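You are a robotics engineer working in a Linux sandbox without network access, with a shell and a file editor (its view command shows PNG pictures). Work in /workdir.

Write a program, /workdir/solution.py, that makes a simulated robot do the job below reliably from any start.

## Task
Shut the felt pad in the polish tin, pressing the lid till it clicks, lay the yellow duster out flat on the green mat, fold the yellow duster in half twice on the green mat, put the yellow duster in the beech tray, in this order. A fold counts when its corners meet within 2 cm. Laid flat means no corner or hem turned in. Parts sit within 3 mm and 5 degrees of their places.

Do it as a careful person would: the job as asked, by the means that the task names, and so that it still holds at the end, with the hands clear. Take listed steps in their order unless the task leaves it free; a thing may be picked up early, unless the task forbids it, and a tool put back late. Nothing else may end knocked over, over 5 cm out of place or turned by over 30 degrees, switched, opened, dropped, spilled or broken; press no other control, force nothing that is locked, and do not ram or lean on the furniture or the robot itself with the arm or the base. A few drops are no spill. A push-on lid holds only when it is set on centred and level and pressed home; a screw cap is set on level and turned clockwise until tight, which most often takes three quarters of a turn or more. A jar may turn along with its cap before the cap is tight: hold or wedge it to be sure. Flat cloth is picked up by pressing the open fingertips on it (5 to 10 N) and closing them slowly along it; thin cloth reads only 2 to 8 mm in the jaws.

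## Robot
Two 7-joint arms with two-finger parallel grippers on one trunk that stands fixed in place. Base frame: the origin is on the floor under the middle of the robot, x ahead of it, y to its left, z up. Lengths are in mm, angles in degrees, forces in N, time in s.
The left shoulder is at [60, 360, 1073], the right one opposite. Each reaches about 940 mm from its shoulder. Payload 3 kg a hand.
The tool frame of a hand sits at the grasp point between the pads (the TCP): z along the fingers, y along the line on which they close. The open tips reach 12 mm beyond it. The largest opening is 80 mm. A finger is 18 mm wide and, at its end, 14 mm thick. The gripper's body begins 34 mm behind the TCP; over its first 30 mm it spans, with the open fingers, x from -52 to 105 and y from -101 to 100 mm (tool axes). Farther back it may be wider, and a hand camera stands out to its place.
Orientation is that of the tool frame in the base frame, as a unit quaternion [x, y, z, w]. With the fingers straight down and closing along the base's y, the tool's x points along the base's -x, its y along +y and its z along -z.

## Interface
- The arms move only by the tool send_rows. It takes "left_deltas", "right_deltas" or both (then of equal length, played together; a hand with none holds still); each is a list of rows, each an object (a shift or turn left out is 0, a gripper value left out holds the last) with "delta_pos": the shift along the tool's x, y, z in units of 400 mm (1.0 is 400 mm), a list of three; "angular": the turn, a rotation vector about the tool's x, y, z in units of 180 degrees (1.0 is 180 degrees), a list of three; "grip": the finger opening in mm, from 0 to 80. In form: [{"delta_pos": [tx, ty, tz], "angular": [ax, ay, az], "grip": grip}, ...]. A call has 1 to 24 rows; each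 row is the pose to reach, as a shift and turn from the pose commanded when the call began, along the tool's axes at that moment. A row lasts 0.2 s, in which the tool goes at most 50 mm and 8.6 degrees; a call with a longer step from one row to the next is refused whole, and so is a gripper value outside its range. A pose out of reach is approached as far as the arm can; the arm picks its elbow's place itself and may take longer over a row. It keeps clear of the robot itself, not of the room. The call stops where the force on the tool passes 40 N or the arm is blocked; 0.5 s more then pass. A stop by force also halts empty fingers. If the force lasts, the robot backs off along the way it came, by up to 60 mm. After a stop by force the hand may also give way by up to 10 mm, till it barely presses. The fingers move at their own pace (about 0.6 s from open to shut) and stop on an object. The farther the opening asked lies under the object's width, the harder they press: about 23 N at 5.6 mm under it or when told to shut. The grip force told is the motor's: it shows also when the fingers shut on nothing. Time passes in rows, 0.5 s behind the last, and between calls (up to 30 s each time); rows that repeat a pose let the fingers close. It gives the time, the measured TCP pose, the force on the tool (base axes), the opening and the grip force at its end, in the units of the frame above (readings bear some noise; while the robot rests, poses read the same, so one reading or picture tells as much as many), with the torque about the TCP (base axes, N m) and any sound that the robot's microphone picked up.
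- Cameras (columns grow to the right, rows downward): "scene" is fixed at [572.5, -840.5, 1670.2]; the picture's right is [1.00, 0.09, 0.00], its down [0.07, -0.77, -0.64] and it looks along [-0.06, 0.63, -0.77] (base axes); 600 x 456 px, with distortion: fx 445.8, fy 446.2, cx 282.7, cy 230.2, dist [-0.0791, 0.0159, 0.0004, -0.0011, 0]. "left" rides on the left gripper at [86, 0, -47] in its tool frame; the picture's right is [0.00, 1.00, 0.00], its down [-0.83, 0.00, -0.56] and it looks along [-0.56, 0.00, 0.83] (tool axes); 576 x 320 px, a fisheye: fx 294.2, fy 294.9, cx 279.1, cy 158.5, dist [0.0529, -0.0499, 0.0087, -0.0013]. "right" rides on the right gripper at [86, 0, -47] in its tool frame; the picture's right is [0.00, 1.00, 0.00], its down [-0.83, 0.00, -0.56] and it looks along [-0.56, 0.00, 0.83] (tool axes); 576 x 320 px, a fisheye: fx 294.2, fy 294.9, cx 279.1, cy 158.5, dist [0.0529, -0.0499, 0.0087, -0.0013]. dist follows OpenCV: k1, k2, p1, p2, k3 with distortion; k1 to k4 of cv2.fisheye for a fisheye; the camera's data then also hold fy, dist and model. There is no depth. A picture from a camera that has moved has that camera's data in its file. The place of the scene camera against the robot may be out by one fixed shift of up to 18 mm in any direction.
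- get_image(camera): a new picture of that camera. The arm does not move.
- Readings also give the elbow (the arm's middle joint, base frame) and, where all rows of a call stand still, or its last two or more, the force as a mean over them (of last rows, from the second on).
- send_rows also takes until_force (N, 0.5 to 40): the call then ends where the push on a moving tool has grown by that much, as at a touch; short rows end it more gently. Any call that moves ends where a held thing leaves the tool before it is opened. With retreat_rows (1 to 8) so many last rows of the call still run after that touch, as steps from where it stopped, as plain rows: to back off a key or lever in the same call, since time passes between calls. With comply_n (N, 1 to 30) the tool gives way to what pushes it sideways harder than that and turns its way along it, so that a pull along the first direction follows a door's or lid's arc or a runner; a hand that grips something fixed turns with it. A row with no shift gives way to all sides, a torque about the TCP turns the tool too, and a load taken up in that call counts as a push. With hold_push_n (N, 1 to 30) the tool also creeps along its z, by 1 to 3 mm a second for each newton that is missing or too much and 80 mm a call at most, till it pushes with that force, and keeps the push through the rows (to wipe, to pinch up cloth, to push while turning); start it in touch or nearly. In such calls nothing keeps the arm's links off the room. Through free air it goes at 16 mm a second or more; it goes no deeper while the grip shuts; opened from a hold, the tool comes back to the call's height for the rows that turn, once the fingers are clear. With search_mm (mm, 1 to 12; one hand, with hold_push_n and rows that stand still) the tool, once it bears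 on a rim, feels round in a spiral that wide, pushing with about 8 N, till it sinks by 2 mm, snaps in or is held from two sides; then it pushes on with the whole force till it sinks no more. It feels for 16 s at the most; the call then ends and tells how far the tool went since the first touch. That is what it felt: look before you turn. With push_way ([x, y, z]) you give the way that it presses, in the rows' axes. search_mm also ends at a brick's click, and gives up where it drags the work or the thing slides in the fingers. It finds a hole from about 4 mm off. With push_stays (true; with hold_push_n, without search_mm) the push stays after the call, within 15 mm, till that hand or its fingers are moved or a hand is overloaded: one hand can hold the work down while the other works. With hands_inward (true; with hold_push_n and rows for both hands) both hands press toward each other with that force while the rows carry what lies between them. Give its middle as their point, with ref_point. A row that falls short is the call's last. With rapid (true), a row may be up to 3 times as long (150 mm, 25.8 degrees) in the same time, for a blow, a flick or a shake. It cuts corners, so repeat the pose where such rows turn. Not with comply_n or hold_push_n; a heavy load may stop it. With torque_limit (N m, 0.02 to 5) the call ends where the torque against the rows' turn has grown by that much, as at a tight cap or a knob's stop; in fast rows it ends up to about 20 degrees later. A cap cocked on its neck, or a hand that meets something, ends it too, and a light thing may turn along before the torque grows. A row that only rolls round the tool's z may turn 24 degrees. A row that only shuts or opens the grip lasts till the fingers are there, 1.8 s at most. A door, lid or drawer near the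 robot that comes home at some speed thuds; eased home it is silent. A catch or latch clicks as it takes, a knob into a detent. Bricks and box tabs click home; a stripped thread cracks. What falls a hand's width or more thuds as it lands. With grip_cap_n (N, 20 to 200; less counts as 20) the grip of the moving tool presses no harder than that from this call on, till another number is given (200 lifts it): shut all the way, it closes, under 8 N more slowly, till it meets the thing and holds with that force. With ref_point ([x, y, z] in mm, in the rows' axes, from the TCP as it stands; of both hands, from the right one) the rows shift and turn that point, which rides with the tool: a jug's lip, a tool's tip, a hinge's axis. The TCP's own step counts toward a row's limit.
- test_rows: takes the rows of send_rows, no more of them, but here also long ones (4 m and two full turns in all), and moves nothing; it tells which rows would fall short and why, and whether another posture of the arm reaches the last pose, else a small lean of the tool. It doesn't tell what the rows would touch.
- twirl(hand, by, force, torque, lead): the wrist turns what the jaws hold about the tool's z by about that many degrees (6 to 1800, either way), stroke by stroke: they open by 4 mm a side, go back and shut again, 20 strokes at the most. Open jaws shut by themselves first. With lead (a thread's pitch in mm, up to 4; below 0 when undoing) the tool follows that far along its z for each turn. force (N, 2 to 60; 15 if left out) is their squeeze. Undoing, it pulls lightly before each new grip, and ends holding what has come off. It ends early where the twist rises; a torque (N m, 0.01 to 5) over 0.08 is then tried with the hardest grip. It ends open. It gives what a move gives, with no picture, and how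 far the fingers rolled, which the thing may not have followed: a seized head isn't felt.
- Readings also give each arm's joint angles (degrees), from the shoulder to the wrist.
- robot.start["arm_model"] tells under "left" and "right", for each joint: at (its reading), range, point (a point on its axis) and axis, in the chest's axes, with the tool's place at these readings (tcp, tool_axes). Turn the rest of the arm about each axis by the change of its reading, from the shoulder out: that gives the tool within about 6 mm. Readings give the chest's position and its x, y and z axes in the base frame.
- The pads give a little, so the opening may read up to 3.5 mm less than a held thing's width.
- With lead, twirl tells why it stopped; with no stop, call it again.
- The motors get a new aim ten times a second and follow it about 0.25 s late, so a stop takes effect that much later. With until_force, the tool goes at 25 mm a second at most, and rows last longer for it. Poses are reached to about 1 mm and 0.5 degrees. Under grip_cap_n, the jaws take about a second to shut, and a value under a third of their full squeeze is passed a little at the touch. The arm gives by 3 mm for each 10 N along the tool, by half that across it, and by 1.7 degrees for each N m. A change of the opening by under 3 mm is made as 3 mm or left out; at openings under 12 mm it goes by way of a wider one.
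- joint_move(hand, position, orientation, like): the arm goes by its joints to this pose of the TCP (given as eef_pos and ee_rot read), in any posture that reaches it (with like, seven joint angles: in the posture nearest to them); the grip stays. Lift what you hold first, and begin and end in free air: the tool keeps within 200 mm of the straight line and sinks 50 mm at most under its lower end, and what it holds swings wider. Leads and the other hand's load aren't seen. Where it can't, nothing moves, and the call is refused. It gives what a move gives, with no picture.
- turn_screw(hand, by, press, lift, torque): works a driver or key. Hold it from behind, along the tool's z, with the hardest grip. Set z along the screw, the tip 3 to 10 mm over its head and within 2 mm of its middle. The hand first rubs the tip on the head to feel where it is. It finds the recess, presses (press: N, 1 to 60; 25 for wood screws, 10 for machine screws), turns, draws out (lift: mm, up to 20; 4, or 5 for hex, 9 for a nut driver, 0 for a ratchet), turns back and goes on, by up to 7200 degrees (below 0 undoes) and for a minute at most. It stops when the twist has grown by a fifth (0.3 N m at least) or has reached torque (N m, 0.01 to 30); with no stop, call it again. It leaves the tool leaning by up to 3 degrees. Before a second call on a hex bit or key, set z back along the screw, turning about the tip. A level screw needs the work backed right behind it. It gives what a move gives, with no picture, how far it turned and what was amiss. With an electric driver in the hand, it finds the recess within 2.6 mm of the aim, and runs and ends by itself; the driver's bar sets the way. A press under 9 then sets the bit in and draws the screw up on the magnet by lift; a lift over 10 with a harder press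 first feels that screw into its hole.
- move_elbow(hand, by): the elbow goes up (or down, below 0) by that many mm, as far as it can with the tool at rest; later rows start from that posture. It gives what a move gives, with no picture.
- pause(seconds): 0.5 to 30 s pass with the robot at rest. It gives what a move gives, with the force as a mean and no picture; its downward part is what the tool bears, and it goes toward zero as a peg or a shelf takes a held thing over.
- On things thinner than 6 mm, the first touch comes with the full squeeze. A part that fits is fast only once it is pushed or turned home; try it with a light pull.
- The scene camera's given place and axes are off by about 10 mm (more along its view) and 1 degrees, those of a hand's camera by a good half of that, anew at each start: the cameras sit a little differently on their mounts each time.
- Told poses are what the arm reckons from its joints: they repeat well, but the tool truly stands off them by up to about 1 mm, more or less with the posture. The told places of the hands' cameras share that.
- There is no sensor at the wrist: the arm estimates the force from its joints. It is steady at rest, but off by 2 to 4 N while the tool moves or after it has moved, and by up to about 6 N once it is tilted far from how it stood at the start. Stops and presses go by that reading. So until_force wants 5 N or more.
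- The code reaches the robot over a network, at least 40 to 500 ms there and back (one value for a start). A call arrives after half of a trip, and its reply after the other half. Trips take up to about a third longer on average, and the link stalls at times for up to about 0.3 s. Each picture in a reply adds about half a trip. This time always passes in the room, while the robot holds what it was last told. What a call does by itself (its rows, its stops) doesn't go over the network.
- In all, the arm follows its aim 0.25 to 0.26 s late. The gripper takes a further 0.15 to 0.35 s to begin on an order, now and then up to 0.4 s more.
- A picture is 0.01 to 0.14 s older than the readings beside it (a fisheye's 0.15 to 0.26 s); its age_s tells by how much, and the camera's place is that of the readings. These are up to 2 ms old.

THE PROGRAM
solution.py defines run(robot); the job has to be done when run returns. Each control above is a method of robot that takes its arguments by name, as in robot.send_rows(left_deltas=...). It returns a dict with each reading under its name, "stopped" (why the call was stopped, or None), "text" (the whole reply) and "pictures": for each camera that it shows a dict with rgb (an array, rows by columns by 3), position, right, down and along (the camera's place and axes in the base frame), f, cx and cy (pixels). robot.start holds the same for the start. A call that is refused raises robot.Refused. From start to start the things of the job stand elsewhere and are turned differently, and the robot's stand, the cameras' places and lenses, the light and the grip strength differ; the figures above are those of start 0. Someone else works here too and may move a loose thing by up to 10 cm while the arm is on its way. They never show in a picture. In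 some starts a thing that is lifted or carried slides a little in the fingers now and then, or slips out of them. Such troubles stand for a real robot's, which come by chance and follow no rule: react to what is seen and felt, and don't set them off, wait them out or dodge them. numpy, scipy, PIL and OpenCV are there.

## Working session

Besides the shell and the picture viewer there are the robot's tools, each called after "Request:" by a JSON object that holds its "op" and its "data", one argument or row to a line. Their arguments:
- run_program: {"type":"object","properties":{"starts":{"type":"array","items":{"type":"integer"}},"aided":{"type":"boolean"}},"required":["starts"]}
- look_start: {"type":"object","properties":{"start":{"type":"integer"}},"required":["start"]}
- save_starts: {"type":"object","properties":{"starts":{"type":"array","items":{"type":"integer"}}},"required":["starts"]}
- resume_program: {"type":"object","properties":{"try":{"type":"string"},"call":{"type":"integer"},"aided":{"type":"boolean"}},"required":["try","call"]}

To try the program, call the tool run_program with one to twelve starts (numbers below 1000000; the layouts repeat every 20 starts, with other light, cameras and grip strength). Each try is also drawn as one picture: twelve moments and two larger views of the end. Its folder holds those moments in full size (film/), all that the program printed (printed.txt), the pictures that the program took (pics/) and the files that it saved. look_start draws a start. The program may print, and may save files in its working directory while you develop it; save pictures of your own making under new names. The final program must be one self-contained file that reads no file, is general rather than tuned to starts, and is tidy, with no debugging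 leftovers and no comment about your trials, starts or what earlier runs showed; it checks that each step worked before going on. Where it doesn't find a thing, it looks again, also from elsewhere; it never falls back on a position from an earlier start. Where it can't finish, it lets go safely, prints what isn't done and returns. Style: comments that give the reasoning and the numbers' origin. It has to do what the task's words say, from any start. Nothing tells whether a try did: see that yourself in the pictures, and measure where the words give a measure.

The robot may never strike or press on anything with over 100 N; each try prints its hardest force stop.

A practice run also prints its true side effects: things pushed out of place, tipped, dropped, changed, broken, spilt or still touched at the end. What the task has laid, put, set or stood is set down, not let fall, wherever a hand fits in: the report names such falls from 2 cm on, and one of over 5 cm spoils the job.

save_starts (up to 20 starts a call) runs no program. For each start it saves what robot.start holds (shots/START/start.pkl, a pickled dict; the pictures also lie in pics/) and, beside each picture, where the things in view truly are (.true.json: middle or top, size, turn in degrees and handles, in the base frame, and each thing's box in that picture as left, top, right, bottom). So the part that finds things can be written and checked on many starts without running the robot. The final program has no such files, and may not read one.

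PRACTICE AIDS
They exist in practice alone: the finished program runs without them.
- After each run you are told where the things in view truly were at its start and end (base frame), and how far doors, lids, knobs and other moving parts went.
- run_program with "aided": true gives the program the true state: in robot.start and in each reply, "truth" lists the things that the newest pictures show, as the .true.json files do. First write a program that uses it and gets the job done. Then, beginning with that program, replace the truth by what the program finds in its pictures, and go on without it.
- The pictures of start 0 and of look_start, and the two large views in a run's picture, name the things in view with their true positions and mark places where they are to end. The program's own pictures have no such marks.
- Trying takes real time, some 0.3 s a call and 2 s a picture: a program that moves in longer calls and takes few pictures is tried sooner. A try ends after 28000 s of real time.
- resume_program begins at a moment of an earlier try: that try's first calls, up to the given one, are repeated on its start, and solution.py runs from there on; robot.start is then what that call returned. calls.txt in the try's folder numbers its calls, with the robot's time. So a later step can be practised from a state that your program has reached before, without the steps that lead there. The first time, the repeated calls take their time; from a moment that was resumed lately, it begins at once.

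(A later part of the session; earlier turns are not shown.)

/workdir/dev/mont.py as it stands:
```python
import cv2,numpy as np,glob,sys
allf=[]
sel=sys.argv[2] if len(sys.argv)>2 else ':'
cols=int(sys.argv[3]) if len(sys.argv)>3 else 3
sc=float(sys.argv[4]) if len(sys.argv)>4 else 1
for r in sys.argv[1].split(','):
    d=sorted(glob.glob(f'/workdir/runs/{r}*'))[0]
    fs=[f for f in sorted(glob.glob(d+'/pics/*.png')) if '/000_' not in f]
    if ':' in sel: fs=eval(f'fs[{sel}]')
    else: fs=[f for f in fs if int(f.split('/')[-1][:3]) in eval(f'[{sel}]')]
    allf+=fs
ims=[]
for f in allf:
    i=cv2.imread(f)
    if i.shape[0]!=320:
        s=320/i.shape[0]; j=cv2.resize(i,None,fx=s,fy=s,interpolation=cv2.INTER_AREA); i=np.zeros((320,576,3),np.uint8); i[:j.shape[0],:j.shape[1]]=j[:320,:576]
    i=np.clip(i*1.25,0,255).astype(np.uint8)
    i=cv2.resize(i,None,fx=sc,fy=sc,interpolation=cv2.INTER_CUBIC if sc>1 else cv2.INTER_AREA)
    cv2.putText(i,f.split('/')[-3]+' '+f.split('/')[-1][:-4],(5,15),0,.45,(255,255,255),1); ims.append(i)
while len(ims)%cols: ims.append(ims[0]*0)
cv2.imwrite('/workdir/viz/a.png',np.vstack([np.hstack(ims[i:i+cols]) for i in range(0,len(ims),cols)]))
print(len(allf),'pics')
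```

Request:
{"op": "run_program", "data": {
  "starts": [4,2,14,15,6,9,17,3,13,16,19,0],
  "aided": true
}}

```text
start 4: the program crashed; ended at 118 s after 80 calls; force stops 3, the hardest at 40 N; side effects: none; picture: runs/010_start4/film.png
truly, at the start (base frame, mm): polish tin middle [816.0, -485.0, 760.0], turned -64.0 degrees; felt pad middle [892.0, -272.0, 749.0], turned 143.0 degrees; red tin lid middle [689.0, -585.0, 748.0], turned 69.0 degrees; yellow duster middle [569.0, 218.0, 755.0], its own corners [[449.0, 163.0, 741.0], [399.0, 227.0, 741.0], [692.0, 274.0, 743.0], [737.0, 204.0, 753.0]], 38% lying open; green mat top [588.0, -100.0, 740.0], turned -90.0 degrees; beech tray top [566.0, -324.0, 746.0], turned -69.0 degrees; polished walnut board middle [705.0, 117.0, 750.0], turned -109.0 degrees; raised ash panel middle [613.0, 385.0, 808.0], turned -90.0 degrees
truly, at the end (base frame, mm): polish tin middle [812.0, -447.0, 760.0], turned -68.0 degrees; felt pad middle [892.0, -272.0, 749.0], turned 143.0 degrees; red tin lid middle [689.0, -585.0, 748.0], turned 69.0 degrees; yellow duster middle [478.0, -173.0, 744.0], its own corners [[346.0, -169.0, 741.0], [330.0, -94.0, 733.0], [611.0, -178.0, 752.0], [633.0, -244.0, 741.0]], 39% lying open; green mat top [588.0, -100.0, 740.0], turned -90.0 degrees; beech tray top [566.0, -424.0, 746.0], turned -90.0 degrees; beech tray middle [566.0, -424.0, 753.0], turned -90.0 degrees; polished walnut board middle [705.0, 117.0, 750.0], turned -109.0 degrees
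variant 0 80 70 7 0 0
lid (0, 0) False [689.0, -585.0, 748.0] 0 [816.0, -485.0, 760.0] False
board 71.97134672823012 [0. 0. 0.] 0.0 103.02865327176988
  strip [[-34, 68], [258, 57], [296, 0]]
Traceback (most recent call last):
  File "solution.py", line 288, in run
    ready(b, sp); pinchN(b, sp, 38, zs=746); say('  tt', [b.last[h + '_opening'] for h in H])
                  ~~~~~~^^^^^^^^^^^^^^^^^^^
  File "solution.py", line 117, in pinchN
    b.send({h: [(b.cmd[h][0], spots[h][1], w) for w in [W, W, 0]] for h in P}, hold_push_n=push); show2(b, P, 'pinch')
    ~~~~~~^^^^^^^^^^^^^^^^^^^^^^^^^^^^^^^^^^^^^^^^^^^^^^^^^^^^^^^^^^^^^^^^^^^^^^^^^^^^^^^^^^^^^^
  File "solution.py", line 30, in send
    s.last = s.r.send_rows(**args, **kw)
             ~~~~~~~~~~~~~^^^^^^^^^^^^^^
Refused: row 1 steps farther than a row can; nothing moved

start 2: the program ran to its end; ended at 284 s after 140 calls; force stops 2, the hardest at 40 N; side effects: none; picture: runs/010_start2/film.png
truly, at the start (base frame, mm): polish tin middle [648.0, -237.0, 760.0], turned -177.0 degrees; felt pad middle [789.0, -361.0, 749.0], turned 129.0 degrees; red tin lid middle [789.0, -214.0, 748.0], turned 75.0 degrees; yellow duster middle [517.0, 312.0, 758.0], its own corners [[400.0, 253.0, 743.0], [348.0, 319.0, 741.0], [640.0, 371.0, 746.0], [684.0, 299.0, 744.0]], 36% lying open; green mat top [538.0, 0.0, 740.0], turned -90.0 degrees; beech tray top [462.0, -288.0, 746.0], turned -80.0 degrees; polished walnut board middle [607.0, 222.0, 750.0], turned -108.0 degrees; beech tray middle [462.0, -288.0, 753.0], turned -80.0 degrees; raised ash panel middle [563.0, 485.0, 808.0], turned -90.0 degrees; raised ash panel middle [633.0, 485.0, 808.0], turned -90.0 degrees; oak end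 rail middle [418.0, 460.0, 750.0], turned -91.0 degrees; oak double grooved rail middle [418.0, 530.0, 750.0], turned -88.0 degrees
truly, at the end (base frame, mm): polish tin middle [651.0, -237.0, 760.0], turned -176.0 degrees; red tin lid middle [651.0, -237.0, 778.0], turned 76.0 degrees; yellow duster middle [445.0, -303.0, 757.0], its own corners [[552.0, -290.0, 747.0], [548.0, -280.0, 747.0], [497.0, -327.0, 749.0], [516.0, -316.0, 747.0]], 25% lying open; green mat top [538.0, 0.0, 740.0], turned -90.0 degrees; beech tray top [461.0, -289.0, 746.0], turned -80.0 degrees; polished walnut board middle [607.0, 258.0, 750.0], turned -99.0 degrees; beech tray middle [461.0, -289.0, 753.0], turned -80.0 degrees; raised ash panel middle [563.0, 485.0, 808.0], turned -90.0 degrees; raised ash panel middle [633.0, 485.0, 808.0], turned -90.0 degrees; oak end rail middle [418.0, 460.0, 750.0], turned -91.0 degrees; oak double grooved rail middle [418.0, 530.0, 750.0], turned -88.0 degrees
variant 0 80 45 10 0 0
lid (1, 0) False [650.0, -237.0, 778.0] 0 [650.0, -237.0, 760.0] False
board 64.46286287257858 [ 0. 36.  0.] 9.0 170.88828734217174
  strip [[-34, 72], [263, 57], [302, 0]]
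  tt [2.4, 2.4]
  > flat 165.4 [[405, 121, 741], [698, 108, 741], [678, -194, 747], [381, -176, 741]] 0.98 755.0 d01,32,03,12 293 297 297 302
  > fold1 193.5 [[591, 128, 741], [593, 132, 743], [593, -176, 742], [590, -176, 742]] 0.51 756.0 d01,32,03,12 4 3 304 308
  f2 [5.5]
  > hang2 224.0 [[675, -48, 754], [672, -43, 753], [648, -70, 764], [660, -63, 763]] 0.1 931.0 d01,32,03,12 5 13 23 37
  > fold2 234.3 [[608, -55, 741], [609, -50, 742], [573, -86, 743], [589, -63, 741]] 0.26 779.0 d01,32,03,12 5 28 20 50
  carry 4.6
  > final 283.0 [[552, -290, 747], [548, -280, 747], [497, -327, 749], [516, -316, 747]] 0.25 792.0 d01,32,03,12 10 22 44 69

start 14: the program ran to its end; ended at 132 s after 79 calls; force stops 0; side effects: none; picture: runs/010_start14/film.png
truly, at the start (base frame, mm): polish tin middle [737.0, -305.0, 760.0], turned -6.0 degrees; felt pad middle [654.0, -307.0, 749.0], turned 3.0 degrees; red tin lid middle [792.0, -419.0, 748.0], turned -10.0 degrees; yellow duster middle [570.0, 237.0, 758.0], its own corners [[451.0, 179.0, 760.0], [400.0, 233.0, 741.0], [691.0, 304.0, 763.0], [742.0, 235.0, 761.0]], 36% lying open; green mat top [588.0, -50.0, 740.0], turned -90.0 degrees; beech tray top [493.0, -393.0, 746.0], turned -88.0 degrees; beech tray middle [493.0, -393.0, 753.0], turned -88.0 degrees; polished walnut board middle [652.0, 173.0, 750.0], turned -73.0 degrees; raised ash panel middle [683.0, 435.0, 808.0], turned -90.0 degrees; raised ash panel middle [613.0, 435.0, 808.0], turned -90.0 degrees; oak end rail middle [468.0, 410.0, 750.0], turned -91.0 degrees
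truly, at the end (base frame, mm): polish tin middle [740.0, -305.0, 760.0], turned -5.0 degrees; red tin lid middle [740.0, -305.0, 778.0], turned -9.0 degrees; yellow duster middle [570.0, -115.0, 743.0], its own corners [[433.0, 42.0, 741.0], [563.0, -2.0, 752.0], [752.0, -235.0, 741.0], [446.0, -254.0, 741.0]], 72% lying open; green mat top [588.0, -50.0, 740.0], turned -90.0 degrees; beech tray top [493.0, -393.0, 746.0], turned -88.0 degrees; beech tray middle [493.0, -393.0, 753.0], turned -88.0 degrees; polished walnut board middle [651.0, 206.0, 750.0], turned -81.0 degrees
variant 1 80 0 7 0 0
lid (2, 0) False [740.0, -305.0, 778.0] 0 [740.0, -305.0, 760.0] False
board 60.91281110695063 [-1. 33.  0.] -8.0 168.88828734217174
  strip [[-37, 63], [261, 60], [300, 0]]
  tt [0.0, 2.7]
  > flat 132.1 [[433, 42, 741], [563, -2, 752], [752, -235, 741], [446, -254, 741]] 0.72 759.0 d01,32,03,12 137 306 296 300

start 15: the program ran to its end; ended at 265 s after 141 calls; force stops 0; side effects: none; picture: runs/010_start15/film.png
truly, at the start (base frame, mm): polish tin middle [742.0, -420.0, 760.0], turned 54.0 degrees; felt pad middle [679.0, -532.0, 749.0], turned -67.0 degrees; red tin lid middle [745.0, -298.0, 748.0], turned -9.0 degrees; yellow duster middle [474.0, 195.0, 761.0], its own corners [[357.0, 127.0, 761.0], [303.0, 185.0, 761.0], [592.0, 265.0, 748.0], [645.0, 203.0, 760.0]], 37% lying open; green mat top [488.0, -100.0, 740.0], turned -90.0 degrees; beech tray top [456.0, -313.0, 746.0], turned -101.0 degrees; polished walnut board middle [459.0, 125.0, 750.0], turned -84.0 degrees; raised ash panel middle [583.0, 385.0, 808.0], turned -90.0 degrees; raised ash panel middle [513.0, 385.0, 808.0], turned -90.0 degrees; beech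 tray middle [456.0, -313.0, 753.0], turned -101.0 degrees; oak end rail middle [368.0, 360.0, 750.0], turned -91.0 degrees
truly, at the end (base frame, mm): polish tin middle [742.0, -420.0, 760.0], turned 54.0 degrees; red tin lid middle [741.0, -420.0, 779.0], turned -3.0 degrees; yellow duster middle [423.0, -309.0, 754.0], its own corners [[493.0, -388.0, 748.0], [476.0, -398.0, 747.0], [445.0, -390.0, 749.0], [492.0, -377.0, 747.0]], 26% lying open; green mat top [488.0, -100.0, 740.0], turned -90.0 degrees; beech tray top [457.0, -314.0, 746.0], turned -101.0 degrees; polished walnut board middle [462.0, 145.0, 750.0], turned -87.0 degrees; beech tray middle [457.0, -314.0, 753.0], turned -101.0 degrees; raised ash panel middle [513.0, 385.0, 808.0], turned -90.0 degrees; raised ash panel middle [583.0, 385.0, 808.0], turned -90.0 degrees; oak end rail middle [368.0, 360.0, 750.0], turned -91.0 degrees; oak double grooved rail middle [368.0, 430.0, 750.0], turned -88.0 degrees
variant 1 80 0 7 12 0
lid (0, 0) True [742.0, -420.0, 779.0] 0 [742.0, -420.0, 760.0] False
board 28.349484494480848 [ 2. 20.  0.] -3.0 175.69601742213132
  strip [[-34, 64], [264, 62], [302, 0]]
  tt [2.7, 2.7]
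  > flat 153.3 [[341, 0, 741], [632, 18, 741], [645, -283, 756], [351, -297, 741]] 0.97 762.0 d01,32,03,12 291 294 297 301
  > fold1 181.6 [[535, 28, 741], [540, 32, 745], [543, -277, 743], [543, -275, 741]] 0.5 756.0 d01,32,03,12 7 2 303 309
  f2 [5.3, 4.6]
  > hang2 213.5 [[631, -173, 774], [638, -180, 783], [586, -193, 777], [586, -174, 761]] 0.13 931.0 d01,32,03,12 13 24 46 53
  > fold2 223.4 [[552, -182, 741], [545, -191, 747], [531, -195, 745], [554, -169, 741]] 0.27 771.0 d01,32,03,12 12 34 13 14
  carry 10.6
  > final 265.1 [[493, -388, 748], [476, -398, 747], [445, -390, 749], [492, -377, 747]] 0.26 775.0 d01,32,03,12 19 48 11 32

start 6: the program ran to its end; ended at 229 s after 138 calls; force stops 0; side effects: none; picture: runs/010_start6/film.png
truly, at the start (base frame, mm): polish tin middle [787.0, -346.0, 760.0], turned 105.0 degrees; felt pad middle [702.0, -526.0, 749.0], turned -6.0 degrees; red tin lid middle [543.0, -532.0, 748.0], turned 169.0 degrees; yellow duster middle [516.0, 184.0, 765.0], its own corners [[393.0, 129.0, 761.0], [346.0, 195.0, 761.0], [642.0, 242.0, 773.0], [688.0, 169.0, 761.0]], 37% lying open; green mat top [538.0, -100.0, 740.0], turned -90.0 degrees; beech tray top [520.0, -327.0, 746.0], turned -94.0 degrees; beech tray middle [520.0, -327.0, 753.0], turned -94.0 degrees; polished walnut board middle [509.0, 154.0, 750.0], turned -97.0 degrees
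truly, at the end (base frame, mm): polish tin middle [754.0, -268.0, 760.0], turned 106.0 degrees; red tin lid middle [754.0, -268.0, 778.0], turned 176.0 degrees; yellow duster middle [499.0, -364.0, 763.0], its own corners [[567.0, -372.0, 747.0], [561.0, -377.0, 750.0], [561.0, -431.0, 747.0], [535.0, -409.0, 747.0]], 19% lying open; green mat top [538.0, -100.0, 740.0], turned -90.0 degrees; beech tray top [520.0, -327.0, 746.0], turned -94.0 degrees; polished walnut board middle [509.0, 154.0, 750.0], turned -97.0 degrees; raised ash panel middle [563.0, 385.0, 808.0], turned -90.0 degrees; beech tray middle [520.0, -327.0, 753.0], turned -94.0 degrees; raised ash panel middle [633.0, 385.0, 808.0], turned -90.0 degrees; oak end rail middle [418.0, 360.0, 750.0], turned -91.0 degrees; oak double grooved rail middle [418.0, 430.0, 750.0], turned -88.0 degrees
variant 1 60 0 7 12 0
moved polish tin [ 787. -346.    0.] [ 781. -331.    0.]
moved polish tin [ 781. -331.    0.] [ 754. -264.    0.]
lid (1.5, 0) True [754.0, -268.0, 778.0] 0 [754.0, -268.0, 761.0] False
  strip [[-33, 67], [265, 60], [302, 0]]
  tt [2.4, 2.4]
  > flat 132.2 [[398, 9, 741], [696, 15, 741], [690, -291, 741], [388, -287, 741]] 0.98 750.0 d01,32,03,12 298 302 296 306
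  > fold1 154.6 [[588, 27, 741], [595, 34, 743], [596, -275, 743], [594, -275, 741]] 0.51 757.0 d01,32,03,12 10 2 302 309
  f2 [3.6, 0.0]
  > hang2 180.3 [[644, -114, 741], [640, -124, 741], [631, -138, 743], [629, -135, 741]] 0.12 922.0 d01,32,03,12 10 4 25 16
  > fold2 190.1 [[623, -109, 742], [604, -132, 741], [577, -157, 744], [570, -149, 741]] 0.26 778.0 d01,32,03,12 29 11 66 36
  carry 2.4
  > final 228.6 [[567, -372, 747], [561, -377, 750], [561, -431, 747], [535, -409, 747]] 0.19 800.0 d01,32,03,12 8 34 48 54

start 9: the program crashed; ended at 135 s after 75 calls; force stops 2, the hardest at 40 N; side effects: pk cloth is still touched; picture: runs/010_start9/film.png
truly, at the start (base frame, mm): polish tin middle [825.0, -203.0, 760.0], turned 124.0 degrees; felt pad middle [877.0, -328.0, 749.0], turned 42.0 degrees; red tin lid middle [808.0, -505.0, 748.0], turned -78.0 degrees; yellow duster middle [567.0, 180.0, 759.0], its own corners [[451.0, 121.0, 741.0], [397.0, 184.0, 741.0], [690.0, 242.0, 772.0], [739.0, 171.0, 761.0]], 37% lying open; green mat top [588.0, -100.0, 740.0], turned -90.0 degrees; beech tray top [521.0, -360.0, 746.0], turned -72.0 degrees; polished walnut board middle [701.0, 149.0, 750.0], turned -95.0 degrees; beech tray middle [521.0, -360.0, 753.0], turned -72.0 degrees; raised ash panel middle [613.0, 385.0, 808.0], turned -90.0 degrees; raised ash panel middle [683.0, 385.0, 808.0], turned -90.0 degrees; oak end rail middle [468.0, 360.0, 750.0], turned -91.0 degrees
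truly, at the end (base frame, mm): polish tin middle [821.0, -219.0, 760.0], turned 128.0 degrees; felt pad middle [877.0, -328.0, 749.0], turned 42.0 degrees; red tin lid middle [808.0, -505.0, 748.0], turned -78.0 degrees; yellow duster middle [486.0, -122.0, 744.0], its own corners [[445.0, 6.0, 741.0], [516.0, 48.0, 741.0], [525.0, -253.0, 751.0], [462.0, -292.0, 741.0]], 39% lying open; green mat top [588.0, -100.0, 740.0], turned -90.0 degrees; beech tray top [519.0, -424.0, 746.0], turned -91.0 degrees; beech tray middle [519.0, -424.0, 753.0], turned -91.0 degrees; polished walnut board middle [701.0, 149.0, 750.0], turned -95.0 degrees; oak end rail middle [468.0, 360.0, 750.0], turned -91.0 degrees; raised ash panel middle [613.0, 385.0, 808.0], turned -90.0 degrees; oak double grooved rail middle [468.0, 430.0, 750.0], turned -88.0 degrees; raised ash panel middle [683.0, 385.0, 808.0], turned -90.0 degrees
variant 1 80 0 7 12 1
lid (3, 0) True [808.0, -505.0, 748.0] 0 [821.0, -213.0, 763.0] False
  strip [[-38, 69], [262, 64], [297, 0]]
Traceback (most recent call last):
  File "solution.py", line 288, in run
    ready(b, sp); pinchN(b, sp, 38, zs=746); say('  tt', [b.last[h + '_opening'] for h in H])
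                  ~~~~~~^^^^^^^^^^^^^^^^^^^
  File "solution.py", line 117, in pinchN
    b.send({h: [(b.cmd[h][0], spots[h][1], w) for w in [W, W, 0]] for h in P}, hold_push_n=push); show2(b, P, 'pinch')
    ~~~~~~^^^^^^^^^^^^^^^^^^^^^^^^^^^^^^^^^^^^^^^^^^^^^^^^^^^^^^^^^^^^^^^^^^^^^^^^^^^^^^^^^^^^^^
  File "solution.py", line 30, in send
    s.last = s.r.send_rows(**args, **kw)
             ~~~~~~~~~~~~~^^^^^^^^^^^^^^
Refused: row 1 steps farther than a row can; nothing moved

start 17: the program ran to its end; ended at 234 s after 140 calls; force stops 1, the hardest at 40 N; side effects: none; picture: runs/010_start17/film.png
truly, at the start (base frame, mm): polish tin middle [813.0, -56.0, 760.0], turned 124.0 degrees; felt pad middle [731.0, -191.0, 749.0], turned -73.0 degrees; red tin lid middle [673.0, -357.0, 748.0], turned 119.0 degrees; yellow duster middle [568.0, 391.0, 764.0], its own corners [[447.0, 329.0, 761.0], [397.0, 391.0, 761.0], [690.0, 456.0, 773.0], [740.0, 386.0, 761.0]], 38% lying open; green mat top [588.0, 100.0, 740.0], turned -90.0 degrees; beech tray top [522.0, -141.0, 746.0], turned -108.0 degrees; polished walnut board middle [573.0, 358.0, 750.0], turned -75.0 degrees; beech tray middle [522.0, -141.0, 753.0], turned -108.0 degrees; raised ash panel middle [613.0, 585.0, 808.0], turned -90.0 degrees; raised ash panel middle [683.0, 585.0, 808.0], turned -90.0 degrees; oak end rail middle [468.0, 560.0, 750.0], turned -91.0 degrees
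truly, at the end (base frame, mm): polish tin middle [815.0, -56.0, 760.0], turned 125.0 degrees; felt pad middle [731.0, -191.0, 749.0], turned -73.0 degrees; red tin lid middle [824.0, -138.0, 748.0], turned -107.0 degrees; yellow duster middle [488.0, -147.0, 757.0], its own corners [[547.0, -228.0, 749.0], [514.0, -256.0, 747.0], [532.0, -220.0, 747.0], [552.0, -216.0, 747.0]], 25% lying open; green mat top [588.0, 100.0, 740.0], turned -90.0 degrees; beech tray top [522.0, -142.0, 746.0], turned -107.0 degrees; polished walnut board middle [574.0, 369.0, 750.0], turned -78.0 degrees; beech tray middle [522.0, -142.0, 753.0], turned -107.0 degrees; raised ash panel middle [613.0, 585.0, 808.0], turned -90.0 degrees; raised ash panel middle [683.0, 585.0, 808.0], turned -90.0 degrees; oak end rail middle [468.0, 560.0, 750.0], turned -91.0 degrees; oak double grooved rail middle [468.0, 630.0, 750.0], turned -88.0 degrees
variant 0 80 70 7 0 0
lid (0, 0) False [814.0, -65.0, 788.0] 1 [815.0, -56.0, 760.0] False
board 20.691123353024523 [ 1. 11.  0.] -3.0 173.43334959042983
  strip [[-34, 65], [265, 62], [302, 0]]
  tt [2.5, 2.5]
  > flat 133.7 [[512, 251, 741], [766, 203, 741], [739, -93, 741], [444, -38, 741]] 0.92 767.0 d01,32,03,12 258 300 296 297
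  > fold1 161.2 [[622, 237, 741], [661, 223, 741], [647, -85, 741], [648, -67, 741]] 0.55 755.0 d01,32,03,12 41 18 305 308
  f2 [5.0]
  > hang2 186.3 [[695, 12, 773], [738, 18, 783], [673, 6, 776], [674, 15, 777]] 0.12 925.0 d01,32,03,12 44 9 21 66
  > fold2 194.9 [[644, 11, 744], [638, 42, 766], [634, 4, 742], [640, 15, 742]] 0.26 772.0 d01,32,03,12 38 12 6 45
  carry 3.8
  > final 234.1 [[547, -228, 749], [514, -256, 747], [532, -220, 747], [552, -216, 747]] 0.25 794.0 d01,32,03,12 43 20 13 40

start 3: the program ran to its end; ended at 136 s after 90 calls; force stops 1, the hardest at 40 N; side effects: none; picture: runs/010_start3/film.png
truly, at the start (base frame, mm): polish tin middle [797.0, -227.0, 760.0], turned -96.0 degrees; felt pad middle [684.0, -434.0, 749.0], turned 109.0 degrees; red tin lid middle [732.0, -544.0, 748.0], turned -136.0 degrees; yellow duster middle [570.0, 139.0, 765.0], its own corners [[476.0, 42.0, 761.0], [407.0, 86.0, 761.0], [665.0, 239.0, 774.0], [735.0, 188.0, 761.0]], 38% lying open; green mat top [538.0, -100.0, 740.0], turned -90.0 degrees; beech tray top [509.0, -421.0, 746.0], turned -93.0 degrees; beech tray middle [509.0, -421.0, 753.0], turned -93.0 degrees; polished walnut board middle [570.0, 139.0, 750.0], turned -69.0 degrees; oak end rail middle [418.0, 360.0, 750.0], turned -91.0 degrees
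truly, at the end (base frame, mm): polish tin middle [801.0, -218.0, 760.0], turned -94.0 degrees; red tin lid middle [801.0, -218.0, 778.0], turned -130.0 degrees; yellow duster middle [629.0, -165.0, 747.0], its own corners [[484.0, -102.0, 741.0], [702.0, 8.0, 741.0], [684.0, -290.0, 741.0], [572.0, -278.0, 741.0]], 46% lying open; green mat top [538.0, -100.0, 740.0], turned -90.0 degrees; beech tray top [512.0, -423.0, 746.0], turned -90.0 degrees; beech tray middle [512.0, -423.0, 753.0], turned -90.0 degrees; polished walnut board middle [568.0, 168.0, 750.0], turned -76.0 degrees
variant 0 80 45 10 0 0
moved red tin lid [ 732. -544.    0.] [ 780. -534.    0.]
moved red tin lid [ 780. -534.    0.] [ 823. -525.    0.]
lid (1, 0) False [800.0, -227.0, 778.0] 0 [800.0, -227.0, 760.0] False
board 54.86056717041619 [-2. 29.  0.] -7.0 166.97892205860012
  strip [[-34, 67], [265, 61], [302, 0]]
  tt [2.5, 3.8]
  > flat 136.2 [[484, -102, 741], [702, 8, 741], [684, -290, 741], [572, -278, 741]] 0.46 766.0 d01,32,03,12 244 112 196 298

start 13: the program ran to its end; ended at 234 s after 136 calls; force stops 1, the hardest at 40 N; side effects: none; picture: runs/010_start13/film.png
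truly, at the start (base frame, mm): polish tin middle [580.0, -451.0, 760.0], turned 165.0 degrees; felt pad middle [788.0, -269.0, 749.0], turned -94.0 degrees; red tin lid middle [877.0, -367.0, 748.0], turned -45.0 degrees; yellow duster middle [579.0, 232.0, 765.0], its own corners [[457.0, 172.0, 761.0], [407.0, 235.0, 761.0], [701.0, 296.0, 774.0], [750.0, 225.0, 758.0]], 37% lying open; green mat top [588.0, -50.0, 740.0], turned -90.0 degrees; beech tray top [590.0, -268.0, 746.0], turned -90.0 degrees; beech tray middle [590.0, -268.0, 753.0], turned -90.0 degrees; polished walnut board middle [553.0, 268.0, 750.0], turned -90.0 degrees; raised ash panel middle [613.0, 435.0, 808.0], turned -90.0 degrees; raised ash panel middle [683.0, 435.0, 808.0], turned -90.0 degrees; oak end rail middle [468.0, 410.0, 750.0], turned -91.0 degrees
truly, at the end (base frame, mm): polish tin middle [577.0, -474.0, 760.0], turned 167.0 degrees; felt pad middle [578.0, -477.0, 770.0], turned -100.0 degrees; red tin lid middle [877.0, -367.0, 748.0], turned -45.0 degrees; yellow duster middle [573.0, -274.0, 755.0], its own corners [[670.0, -314.0, 758.0], [644.0, -341.0, 756.0], [623.0, -348.0, 754.0], [635.0, -340.0, 754.0]], 27% lying open; green mat top [588.0, -50.0, 740.0], turned -90.0 degrees; beech tray top [591.0, -268.0, 746.0], turned -90.0 degrees; raised ash panel middle [613.0, 435.0, 808.0], turned -90.0 degrees; raised ash panel middle [683.0, 435.0, 808.0], turned -90.0 degrees; polished walnut board middle [553.0, 268.0, 750.0], turned -90.0 degrees; beech tray middle [591.0, -268.0, 753.0], turned -90.0 degrees; oak end rail middle [468.0, 410.0, 750.0], turned -91.0 degrees; oak double grooved rail middle [468.0, 480.0, 750.0], turned -88.0 degrees; oak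 end rail middle [468.0, 550.0, 750.0], turned -85.0 degrees
variant 1 80 0 7 0 0
lid (2, 0) False [877.0, -367.0, 748.0] 0 [581.0, -451.0, 760.0] False
  strip [[-33, 67], [265, 61], [303, 0]]
  tt [2.6, 2.6]
  > flat 128.9 [[499, 167, 741], [760, 137, 741], [756, -155, 755], [454, -128, 741]] 0.91 764.0 d01,32,03,12 262 303 298 292
  > fold1 155.6 [[619, 166, 741], [657, 150, 741], [643, -159, 744], [646, -138, 741]] 0.55 756.0 d01,32,03,12 41 21 305 309
  f2 [5.0, 5.0]
  > hang2 185.4 [[643, -19, 782], [653, -59, 793], [618, -70, 784], [637, -71, 798]] 0.13 929.0 d01,32,03,12 42 23 54 37
  > fold2 194.8 [[652, -41, 741], [629, -84, 745], [631, -71, 741], [619, -72, 743]] 0.29 767.0 d01,32,03,12 48 12 45 13
  carry 3.3
  > final 234.0 [[670, -314, 758], [644, -341, 756], [623, -348, 754], [635, -340, 754]] 0.27 778.0 d01,32,03,12 37 14 43 22

start 16: the program ran to its end; ended at 253 s after 136 calls; force stops 0; side effects: none; picture: runs/010_start16/film.png
truly, at the start (base frame, mm): polish tin middle [648.0, -216.0, 760.0], turned -13.0 degrees; felt pad middle [780.0, -264.0, 749.0], turned -86.0 degrees; red tin lid middle [673.0, -340.0, 748.0], turned -44.0 degrees; yellow duster middle [518.0, 284.0, 759.0], its own corners [[402.0, 223.0, 741.0], [348.0, 290.0, 741.0], [641.0, 346.0, 773.0], [689.0, 274.0, 761.0]], 37% lying open; green mat top [538.0, 0.0, 740.0], turned -90.0 degrees; beech tray top [455.0, -246.0, 746.0], turned -99.0 degrees; beech tray middle [455.0, -246.0, 753.0], turned -99.0 degrees; polished walnut board middle [660.0, 306.0, 750.0], turned -95.0 degrees; raised ash panel middle [563.0, 485.0, 808.0], turned -90.0 degrees; raised ash panel middle [633.0, 485.0, 808.0], turned -90.0 degrees; oak end rail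 middle [418.0, 460.0, 750.0], turned -91.0 degrees
truly, at the end (base frame, mm): polish tin middle [654.0, -198.0, 760.0], turned -18.0 degrees; felt pad middle [653.0, -198.0, 770.0], turned -88.0 degrees; red tin lid middle [750.0, -328.0, 748.0], turned -47.0 degrees; yellow duster middle [429.0, -247.0, 751.0], its own corners [[502.0, -317.0, 749.0], [485.0, -344.0, 749.0], [481.0, -338.0, 747.0], [494.0, -305.0, 747.0]], 28% lying open; green mat top [538.0, 0.0, 740.0], turned -90.0 degrees; beech tray top [456.0, -246.0, 746.0], turned -99.0 degrees; raised ash panel middle [563.0, 485.0, 808.0], turned -90.0 degrees; raised ash panel middle [633.0, 485.0, 808.0], turned -90.0 degrees; beech tray middle [456.0, -246.0, 753.0], turned -99.0 degrees; polished walnut board middle [660.0, 306.0, 750.0], turned -95.0 degrees; oak end rail middle [418.0, 460.0, 750.0], turned -91.0 degrees; oak double grooved rail middle [418.0, 530.0, 750.0], turned -88.0 degrees; oak end rail middle [418.0, 600.0, 750.0], turned -85.0 degrees
variant 1 80 0 7 12 0
lid (0, 0) True [750.0, -328.0, 748.0] 0 [650.0, -214.0, 760.0] False
  strip [[-36, 73], [262, 63], [299, 0]]
  tt [3.4, 2.3]
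  > flat 142.9 [[425, 189, 741], [690, 174, 743], [676, -129, 741], [401, -112, 741]] 0.91 761.0 d01,32,03,12 265 275 301 303
  > fold1 170.4 [[573, 185, 741], [607, 182, 743], [605, -124, 741], [578, -121, 741]] 0.55 756.0 d01,32,03,12 34 27 306 306
  f2 [7.3, 4.2]
  > hang2 197.8 [[666, -2, 785], [660, -30, 787], [640, -36, 774], [638, -15, 776]] 0.13 931.0 d01,32,03,12 28 21 32 24
  > fold2 207.9 [[592, -30, 741], [576, -58, 742], [577, -48, 741], [585, -11, 741]] 0.28 775.0 d01,32,03,12 32 37 20 10
  carry 4.4
  > final 252.9 [[502, -317, 749], [485, -344, 749], [481, -338, 747], [494, -305, 747]] 0.28 773.0 d01,32,03,12 31 35 14 7

start 19: the program ran to its end; ended at 251 s after 141 calls; force stops 0; side effects: none; picture: runs/010_start19/film.png
truly, at the start (base frame, mm): polish tin middle [762.0, -146.0, 760.0], turned -77.0 degrees; felt pad middle [617.0, -244.0, 749.0], turned 105.0 degrees; red tin lid middle [609.0, -365.0, 748.0], turned -1.0 degrees; yellow duster middle [522.0, 332.0, 764.0], its own corners [[398.0, 279.0, 761.0], [357.0, 342.0, 741.0], [648.0, 390.0, 773.0], [694.0, 317.0, 761.0]], 36% lying open; green mat top [538.0, 50.0, 740.0], turned -90.0 degrees; beech tray top [443.0, -187.0, 746.0], turned -94.0 degrees; beech tray middle [443.0, -187.0, 753.0], turned -94.0 degrees; polished walnut board middle [586.0, 320.0, 750.0], turned -105.0 degrees; raised ash panel middle [563.0, 535.0, 808.0], turned -90.0 degrees; oak end rail middle [418.0, 510.0, 750.0], turned -91.0 degrees; raised ash panel middle [633.0, 535.0, 808.0], turned -90.0 degrees; oak double grooved rail middle [418.0, 580.0, 750.0], turned -88.0 degrees
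truly, at the end (base frame, mm): polish tin middle [764.0, -146.0, 760.0], turned -76.0 degrees; red tin lid middle [764.0, -146.0, 779.0], turned -1.0 degrees; yellow duster middle [425.0, -186.0, 751.0], its own corners [[500.0, -260.0, 750.0], [479.0, -280.0, 747.0], [492.0, -264.0, 747.0], [488.0, -252.0, 749.0]], 29% lying open; green mat top [538.0, 50.0, 740.0], turned -90.0 degrees; beech tray top [443.0, -188.0, 746.0], turned -94.0 degrees; polished walnut board middle [586.0, 324.0, 750.0], turned -104.0 degrees; beech tray middle [443.0, -188.0, 753.0], turned -94.0 degrees; raised ash panel middle [563.0, 535.0, 808.0], turned -90.0 degrees; raised ash panel middle [633.0, 535.0, 808.0], turned -90.0 degrees; oak end rail middle [418.0, 510.0, 750.0], turned -91.0 degrees; oak double grooved rail middle [418.0, 580.0, 750.0], turned -88.0 degrees
variant 1 60 0 7 12 0
lid (1.5, 0) True [764.0, -145.0, 779.0] 0 [764.0, -146.0, 760.0] False
board 8.691123353024523 [0. 4. 0.] 1.0 172.97892205860012
  strip [[-36, 67], [263, 63], [301, 0]]
  tt [2.2, 2.2]
  > flat 144.6 [[434, 181, 741], [711, 151, 741], [689, -149, 741], [387, -113, 741]] 0.96 759.0 d01,32,03,12 278 304 297 300
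  > fold1 169.8 [[566, 185, 741], [607, 172, 747], [594, -135, 741], [592, -119, 741]] 0.56 756.0 d01,32,03,12 43 16 305 307
  f2 [6.1, 5.1]
  > hang2 199.6 [[658, -39, 763], [657, -62, 784], [628, -62, 772], [634, -50, 779]] 0.1 921.0 d01,32,03,12 31 15 30 31
  > fold2 209.5 [[606, -37, 741], [589, -68, 741], [588, -57, 741], [583, -41, 743]] 0.28 766.0 d01,32,03,12 35 16 23 11
  carry 3.8
  > final 251.1 [[500, -260, 750], [479, -280, 747], [492, -264, 747], [488, -252, 749]] 0.29 772.0 d01,32,03,12 29 12 14 20

start 0: the program ran to its end; ended at 280 s after 122 calls; force stops 0; side effects: none; picture: runs/010_start0/film.png
truly, at the start (base frame, mm): polish tin middle [829.0, -361.0, 760.0], turned -110.0 degrees; felt pad middle [713.0, -320.0, 749.0], turned -162.0 degrees; red tin lid middle [707.0, -504.0, 748.0], turned 170.0 degrees; yellow duster middle [519.0, 266.0, 761.0], its own corners [[399.0, 205.0, 761.0], [348.0, 266.0, 761.0], [641.0, 329.0, 749.0], [691.0, 262.0, 761.0]], 37% lying open; green mat top [538.0, -50.0, 740.0], turned -90.0 degrees; beech tray top [441.0, -396.0, 746.0], turned -89.0 degrees; polished walnut board middle [527.0, 191.0, 750.0], turned -87.0 degrees; raised ash panel middle [563.0, 435.0, 808.0], turned -90.0 degrees; raised ash panel middle [633.0, 435.0, 808.0], turned -90.0 degrees; beech tray middle [441.0, -396.0, 753.0], turned -89.0 degrees
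truly, at the end (base frame, mm): polish tin middle [833.0, -361.0, 760.0], turned -111.0 degrees; red tin lid middle [833.0, -361.0, 778.0], turned 171.0 degrees; yellow duster middle [415.0, -400.0, 758.0], its own corners [[493.0, -467.0, 747.0], [482.0, -477.0, 747.0], [460.0, -479.0, 747.0], [482.0, -462.0, 747.0]], 23% lying open; green mat top [538.0, -50.0, 740.0], turned -90.0 degrees; beech tray top [441.0, -396.0, 746.0], turned -89.0 degrees; polished walnut board middle [527.0, 191.0, 750.0], turned -87.0 degrees; beech tray middle [441.0, -396.0, 753.0], turned -89.0 degrees; raised ash panel middle [563.0, 435.0, 808.0], turned -90.0 degrees; raised ash panel middle [633.0, 435.0, 808.0], turned -90.0 degrees; oak end rail middle [418.0, 410.0, 750.0], turned -91.0 degrees; oak double grooved rail middle [418.0, 480.0, 750.0], turned -88.0 degrees
variant 1 80 0 7 12 1
lid (3, 0) True [833.0, -361.0, 778.0] 0 [833.0, -361.0, 760.0] False
  strip [[-34, 67], [265, 58], [302, 0]]
  tt [2.8, 2.8]
  > flat 153.0 [[401, 64, 741], [703, 58, 741], [684, -235, 758], [387, -234, 741]] 0.97 759.0 d01,32,03,12 302 297 298 294
  > fold1 182.0 [[589, 75, 741], [597, 80, 741], [594, -229, 743], [592, -228, 741]] 0.51 757.0 d01,32,03,12 9 3 303 309
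  f2 [8.1, 4.8]
  > hang2 229.6 [[640, -133, 778], [645, -133, 792], [622, -152, 795], [630, -145, 780]] 0.1 939.0 d01,32,03,12 14 18 15 29
  > fold2 243.0 [[589, -133, 741], [581, -141, 742], [569, -152, 744], [574, -126, 742]] 0.27 770.0 d01,32,03,12 11 26 16 16
  carry 3.7
  > final 279.0 [[493, -467, 747], [482, -477, 747], [460, -479, 747], [482, -462, 747]] 0.23 785.0 d01,32,03,12 14 27 12 22
```

```bash
cd /workdir; sed -n 1,40p runs/010_start2/log.txt | cut -c1-420 | head -42; for s in 4 9 17 13 16; do echo == $s; grep -nE "^(padgrip|padin|lidgrip|lidtouch|lidpress|STOPPED|  off)" runs/010_start$s/log.txt | head -14| cut -c1-170; done
```

```text
  off right 4.6 [ 696.  -330.2 1127.7] [ 700. -330. 1130.]
padgrip t=28.4 right pos=[789.0, -361.0, 762.3] F=[-2.1, -0.4, 1.3] open=36.7 gf=20.0 real=63
padin t=35.9 right pos=[647.6, -237.0, 793.5] F=[-1.2, -0.3, -0.4] open=36.7 gf=19.0 real=83
{'name': 'felt pad', 'centre': [648.0, -237.0, 779.0], 'size': [40.0, 40.0, 17.0], 'yaw': 129.0, 'tilt': 0, 'foot_top_z': [771.0, 788.0]}
ight_elbow: [303.0, -326.0, 1289.1]
right joints allow a turn about the tool's z of: [140.0, -260.0]
chest position: [0.0, -0.0, 1073.1]
chest axes: [[1.0, 0.0, 0.0], [0.0, 1.0, 0.0], [0.0, 0.0, 1.0]]
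{'name': 'felt pad', 'centre': [648.0, -237.0, 770.0], 'size': [40.0, 40.0, 17.0], 'yaw': 129.0, 'tilt': 0, 'foot_top_z': [762.0, 779.0]}
lidgrip t=48.1 right pos=[789.0, -214.1, 755.7] F=[-0.4, -0.5, 1.4] open=57.1 gf=39.0 real=107
lidtouch t=56.5 right pos=[649.1, -237.7, 786.9] F=[-1.6, -1.7, 0.9] open=57.1 gf=39.3 real=134
time: 56.5
left_eef_pos: [559.7, 229.7, 1130.0]
left_ee_rot: [0.0, 0.966, -0.001, -0.258]
left_contact_force: [0.5, -0.7, -0.9]
left_moment: [-0.08, 0.16, -0.42]
left_opening: 79.9
left_grasp_force: 0.0
left_joint angles: [10.5, 12.3, 1.5, 91.6, 6.0, 105.4, 12.3]
left_elbow: [205.0, 330.9, 1364.1]
right_eef_pos: [649.1, -237.7, 786.9]
right_ee_rot: [-0.001, 1.0, 0.0, 0.005]
right_contact_force: [-1.6, -1.7, 0.9]
right_moment: [0.12, -0.29, -0.01]
right_opening: 57.1
right_grasp_force: 39.3
right_joint angles: [7.0, 35.1, 4.5, 115.1, -5.4, 29.5, 15.3]
right_elbow: [306.0, -323.1, 1283.8]
right 
{'name': 'red tin lid', 'centre': [649.0, -238.0, 779.0], 'size': [59.0, 58.0, 16.0], 'yaw': 76.0, 'tilt': 0, 'foot_top_z': [771.0, 787.0]} {'name': 'polish tin', 'centre': [648.0, -238.0, 760.0], 'size': [56.0, 56.0, 41.0], 'yaw': -177.0, 'tilt': 0, 'foot_top_z': [740.0, 781.0]}
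lidpress t=59.3 right pos=[650.7, -237.4, 784.7] F=[-7.6, -3.1, 26.4] open=57.1 gf=38.7 real=142
time: 59.3
left_eef_pos: [559.1, 230.0, 1130.4]
left_ee_rot: [0.0, 0.966, -0.001, -0.258]
left_contact_force: [0.8, -0.6, -1.0]
left_mean force: [0.72, -0.6, -1.0]
left_moment: [-0.05, 0.19, -0.41]
left_opening: 79.9
left_grasp_force: 0.0
left_joint angles: [10.5, 12.3, 1.5, 91.6, 6.0, 105.4, 12.3]
== 4
1:  off right 6.2 [ 695.9 -334.  1127.6] [ 700. -330. 1130.]
2:  off right 71.5 [ 868.2 -339.4  848.7] [ 892. -272.  850.]
3:  off right 72.7 [ 866.4 -340.   815.5] [ 892. -272.  817.]
4:  off right 74.6 [ 865.7 -339.7  807. ] [ 892. -272.  790.]
5:  off right 75.5 [ 863.5 -339.8  779.4] [ 892.  -272.   762.5]
6:  off right 75.6 [ 863.5 -340.   779.3] [ 892.  -272.   762.5]
7:padgrip t=28.3 right pos=[863.5, -340.0, 779.3] F=[0.2, -0.8, 0.7] open=0.0 gf=23.2 real=60
8:  off right 75.2 [ 865.  -340.1  858.1] [ 892. -272.  841.]
9:  off right 80.4 [ 825.4 -563.1  857.8] [ 816. -485.  841.]
10:  off right 79.7 [ 825.4 -562.4  828.3] [ 816. -485.  812.]
11:  off right 79.6 [ 825.2 -562.2  812. ] [ 816. -485.  795.]
12:padin t=34.5 right pos=[825.2, -562.2, 812.0] F=[0.5, -0.6, 0.8] open=0.0 gf=23.0 real=73
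14:  off right 79.5 [ 825.2 -562.3  811. ] [ 816. -485.  795.]
19:  off right 79.5 [ 825.2 -562.3  857.1] [ 816. -485.  841.]
== 9
1:  off right 5.2 [ 694.9 -330.3 1129. ] [ 700. -330. 1130.]
2:  off right 4.3 [ 829.  -203.   901.7] [ 825. -203.  900.]
3:  off right 20.1 [ 868.5 -309.9  848.5] [ 877. -328.  850.]
4:  off right 20.5 [ 867.1 -310.1  816. ] [ 877. -328.  817.]
5:  off right 33.2 [ 867. -310.  816.] [ 877. -328.  790.]
6:  off right 33.5 [ 865.5 -310.2  788.5] [ 877.  -328.   762.5]
7:  off right 33.4 [ 865.4 -310.3  788.4] [ 877.  -328.   762.5]
8:padgrip t=29.0 right pos=[865.4, -310.3, 788.4] F=[0.6, -2.0, -0.5] open=0.0 gf=14.7 real=66
9:  off right 33.6 [ 866.  -309.9  867.1] [ 877. -328.  841.]
10:  off right 34.3 [ 804.6 -190.   865.3] [ 825. -203.  841.]
11:  off right 34.5 [ 805.7 -188.5  836.7] [ 825. -203.  812.]
12:  off right 34.3 [ 805.3 -189.4  819.6] [ 825. -203.  795.]
13:padin t=35.6 right pos=[805.3, -189.4, 819.6] F=[0.4, -0.2, 0.9] open=0.0 gf=15.0 real=80
15:  off right 34.3 [ 805.4 -189.4  819.7] [ 825. -203.  795.]
== 17
1:  off right 4.0 [ 697.6 -326.8 1129.8] [ 700. -330. 1130.]
2:  off right 13.0 [808.5 -65.2 908. ] [813. -56. 900.]
3:  off right 13.2 [808.7 -65.9 848.6] [813. -56. 841.]
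4:  off right 12.2 [808.3 -65.1 847.6] [813. -56. 841.]
5:  off right 13.0 [809.  -65.  849.5] [813. -56. 841.]
6:  off right 13.1 [808.7 -65.3 849.1] [813. -56. 841.]
7:  off right 13.8 [ 725.8 -200.5  858.5] [ 731. -191.  850.]
8:  off right 13.2 [ 726.2 -200.   825.4] [ 731. -191.  817.]
9:  off right 14.1 [ 725.4 -200.8  798.4] [ 731. -191.  790.]
10:  off right 13.2 [ 726.  -200.   770.7] [ 731.  -191.   762.5]
11:  off right 13.1 [ 726.1 -199.9  770.8] [ 731.  -191.   762.5]
12:padgrip t=24.7 right pos=[726.1, -199.9, 770.8] F=[0.7, -1.3, -0.2] open=0.0 gf=22.3 real=55
13:  off right 13.8 [ 726.  -200.8  849.3] [ 731. -191.  841.]
14:  off right 13.6 [808.  -65.4 849.5] [813. -56. 841.]
== 13
1:  off right 5.7 [ 695.6 -330.7 1126.5] [ 700. -330. 1130.]
2:padgrip t=23.9 right pos=[788.6, -269.6, 762.6] F=[1.8, 1.2, 0.4] open=37.0 gf=17.6 real=58
3:padin t=29.9 right pos=[581.2, -450.7, 795.3] F=[-0.3, 0.6, -1.2] open=37.0 gf=17.5 real=79
10:  off right 8.8 [ 868.9 -368.9  852.8] [ 877. -367.  850.]
11:  off right 29.5 [ 868.9 -368.9  844.3] [ 877. -367.  816.]
12:  off right 29.7 [ 868.6 -369.1  818.4] [ 877. -367.  790.]
13:  off right 46.7 [ 867.1 -368.6  801.6] [ 877. -367.  756.]
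14:  off right 46.6 [ 867.1 -368.7  801.5] [ 877. -367.  756.]
15:lidgrip t=40.0 right pos=[867.1, -368.7, 801.5] F=[-0.4, 0.6, -1.7] open=0.0 gf=28.2 real=103
16:  off right 46.4 [ 866.2 -369.   886.1] [ 877. -367.  841.]
17:  off right 41.6 [ 569.9 -451.7  881.4] [ 580. -451.  841.]
18:  off right 42.3 [ 571.9 -452.2  844.1] [ 582. -451.  803.]
19:  off right 42.4 [ 572.3 -452.5  816.2] [ 582. -451.  775.]
20:lidtouch t=49.3 right pos=[572.3, -452.5, 816.2] F=[1.3, 0.2, 0.7] open=0.0 gf=28.0 real=126
== 16
1:  off right 3.4 [ 698.8 -329.  1127. ] [ 700. -330. 1130.]
2:padgrip t=24.2 right pos=[781.4, -263.5, 763.1] F=[0.2, 1.2, 0.5] open=36.7 gf=18.3 real=56
3:padin t=30.1 right pos=[649.7, -215.6, 794.1] F=[-0.5, 1.1, -0.9] open=36.7 gf=18.3 real=78
10:lidgrip t=40.0 right pos=[674.7, -339.9, 755.1] F=[-0.2, 2.2, -1.1] open=0.0 gf=31.0 real=100
11:lidtouch t=46.5 right pos=[649.8, -215.8, 791.1] F=[-0.9, 0.3, 0.1] open=0.0 gf=30.7 real=117
31:lidpress t=63.8 right pos=[650.7, -214.8, 791.0] F=[-1.1, 2.8, 5.2] open=0.0 gf=30.9 real=161
56:  off right 4.1 [ 647.1 -217.2  841.2] [ 648. -216.  845.]
93:  off right 3.3 [ 446.4 -100.2  807.6] [448.  -98.7 810. ]
```

```bash
cd /workdir; for s in 2 15 19 0 14; do echo == $s; grep -nE "^(lidtouch|lidpress)" runs/010_start$s/log.txt| cut -c1-150; grep -iE "click|sound|heard|thud|felt round|search" runs/010_start$s/log.txt runs/010_start$s/calls.txt | cut -c1-250 | head -5; done; sed -n 28,38p runs/010_start2/calls.txt | cut -c1-300; python dev/mont.py "010_start2" 0:12 3 0.85
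```

```text
== 2
11:lidtouch t=56.5 right pos=[649.1, -237.7, 786.9] F=[-1.6, -1.7, 0.9] open=57.1 gf=39.3 real=134
31:lidpress t=59.3 right pos=[650.7, -237.4, 784.7] F=[-7.6, -3.1, 26.4] open=57.1 gf=38.7 real=142
runs/010_start2/log.txt:heard: snap
runs/010_start2/log.txt:{'heard': 'snap'}
== 15
11:lidtouch t=46.0 right pos=[741.4, -420.2, 786.2] F=[0.0, -0.8, 1.3] open=58.1 gf=23.9 real=128
31:lidpress t=63.2 right pos=[742.0, -420.1, 784.9] F=[-1.8, -0.9, 9.4] open=57.8 gf=23.5 real=183
== 19
11:lidtouch t=46.9 right pos=[764.0, -146.1, 784.9] F=[1.1, 0.7, 0.6] open=57.0 gf=36.9 real=123
31:lidpress t=64.1 right pos=[764.7, -145.7, 784.8] F=[-1.7, -1.0, 8.9] open=57.0 gf=37.3 real=180
== 0
11:lidtouch t=66.5 right pos=[831.5, -361.1, 790.0] F=[-1.5, 0.7, 2.3] open=58.2 gf=23.0 real=144
31:lidpress t=70.1 right pos=[832.7, -361.3, 781.1] F=[-1.4, 1.2, 5.2] open=58.2 gf=22.4 real=155
runs/010_start0/log.txt:{'heard': 'snap'}
== 14
11:lidtouch t=49.2 right pos=[739.9, -305.0, 787.3] F=[-0.6, -1.4, 0.5] open=58.1 gf=28.2 real=133
31:lidpress t=51.9 right pos=[742.6, -305.0, 781.4] F=[-8.1, -1.7, 27.1] open=58.1 gf=27.8 real=142
runs/010_start14/log.txt:heard: snap
runs/010_start14/log.txt:{'heard': 'snap'}
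28 42.9 s get_image
29 44.3 s send_rows
30 45.9 s send_rows
31 48.1 s send_rows
32 49.8 s send_rows
33 50.1 s get_image
34 51.9 s send_rows
35 52.3 s get_image
36 54.1 s send_rows
37 56.5 s send_rows
38 59.3 s send_rows
12 pics
```

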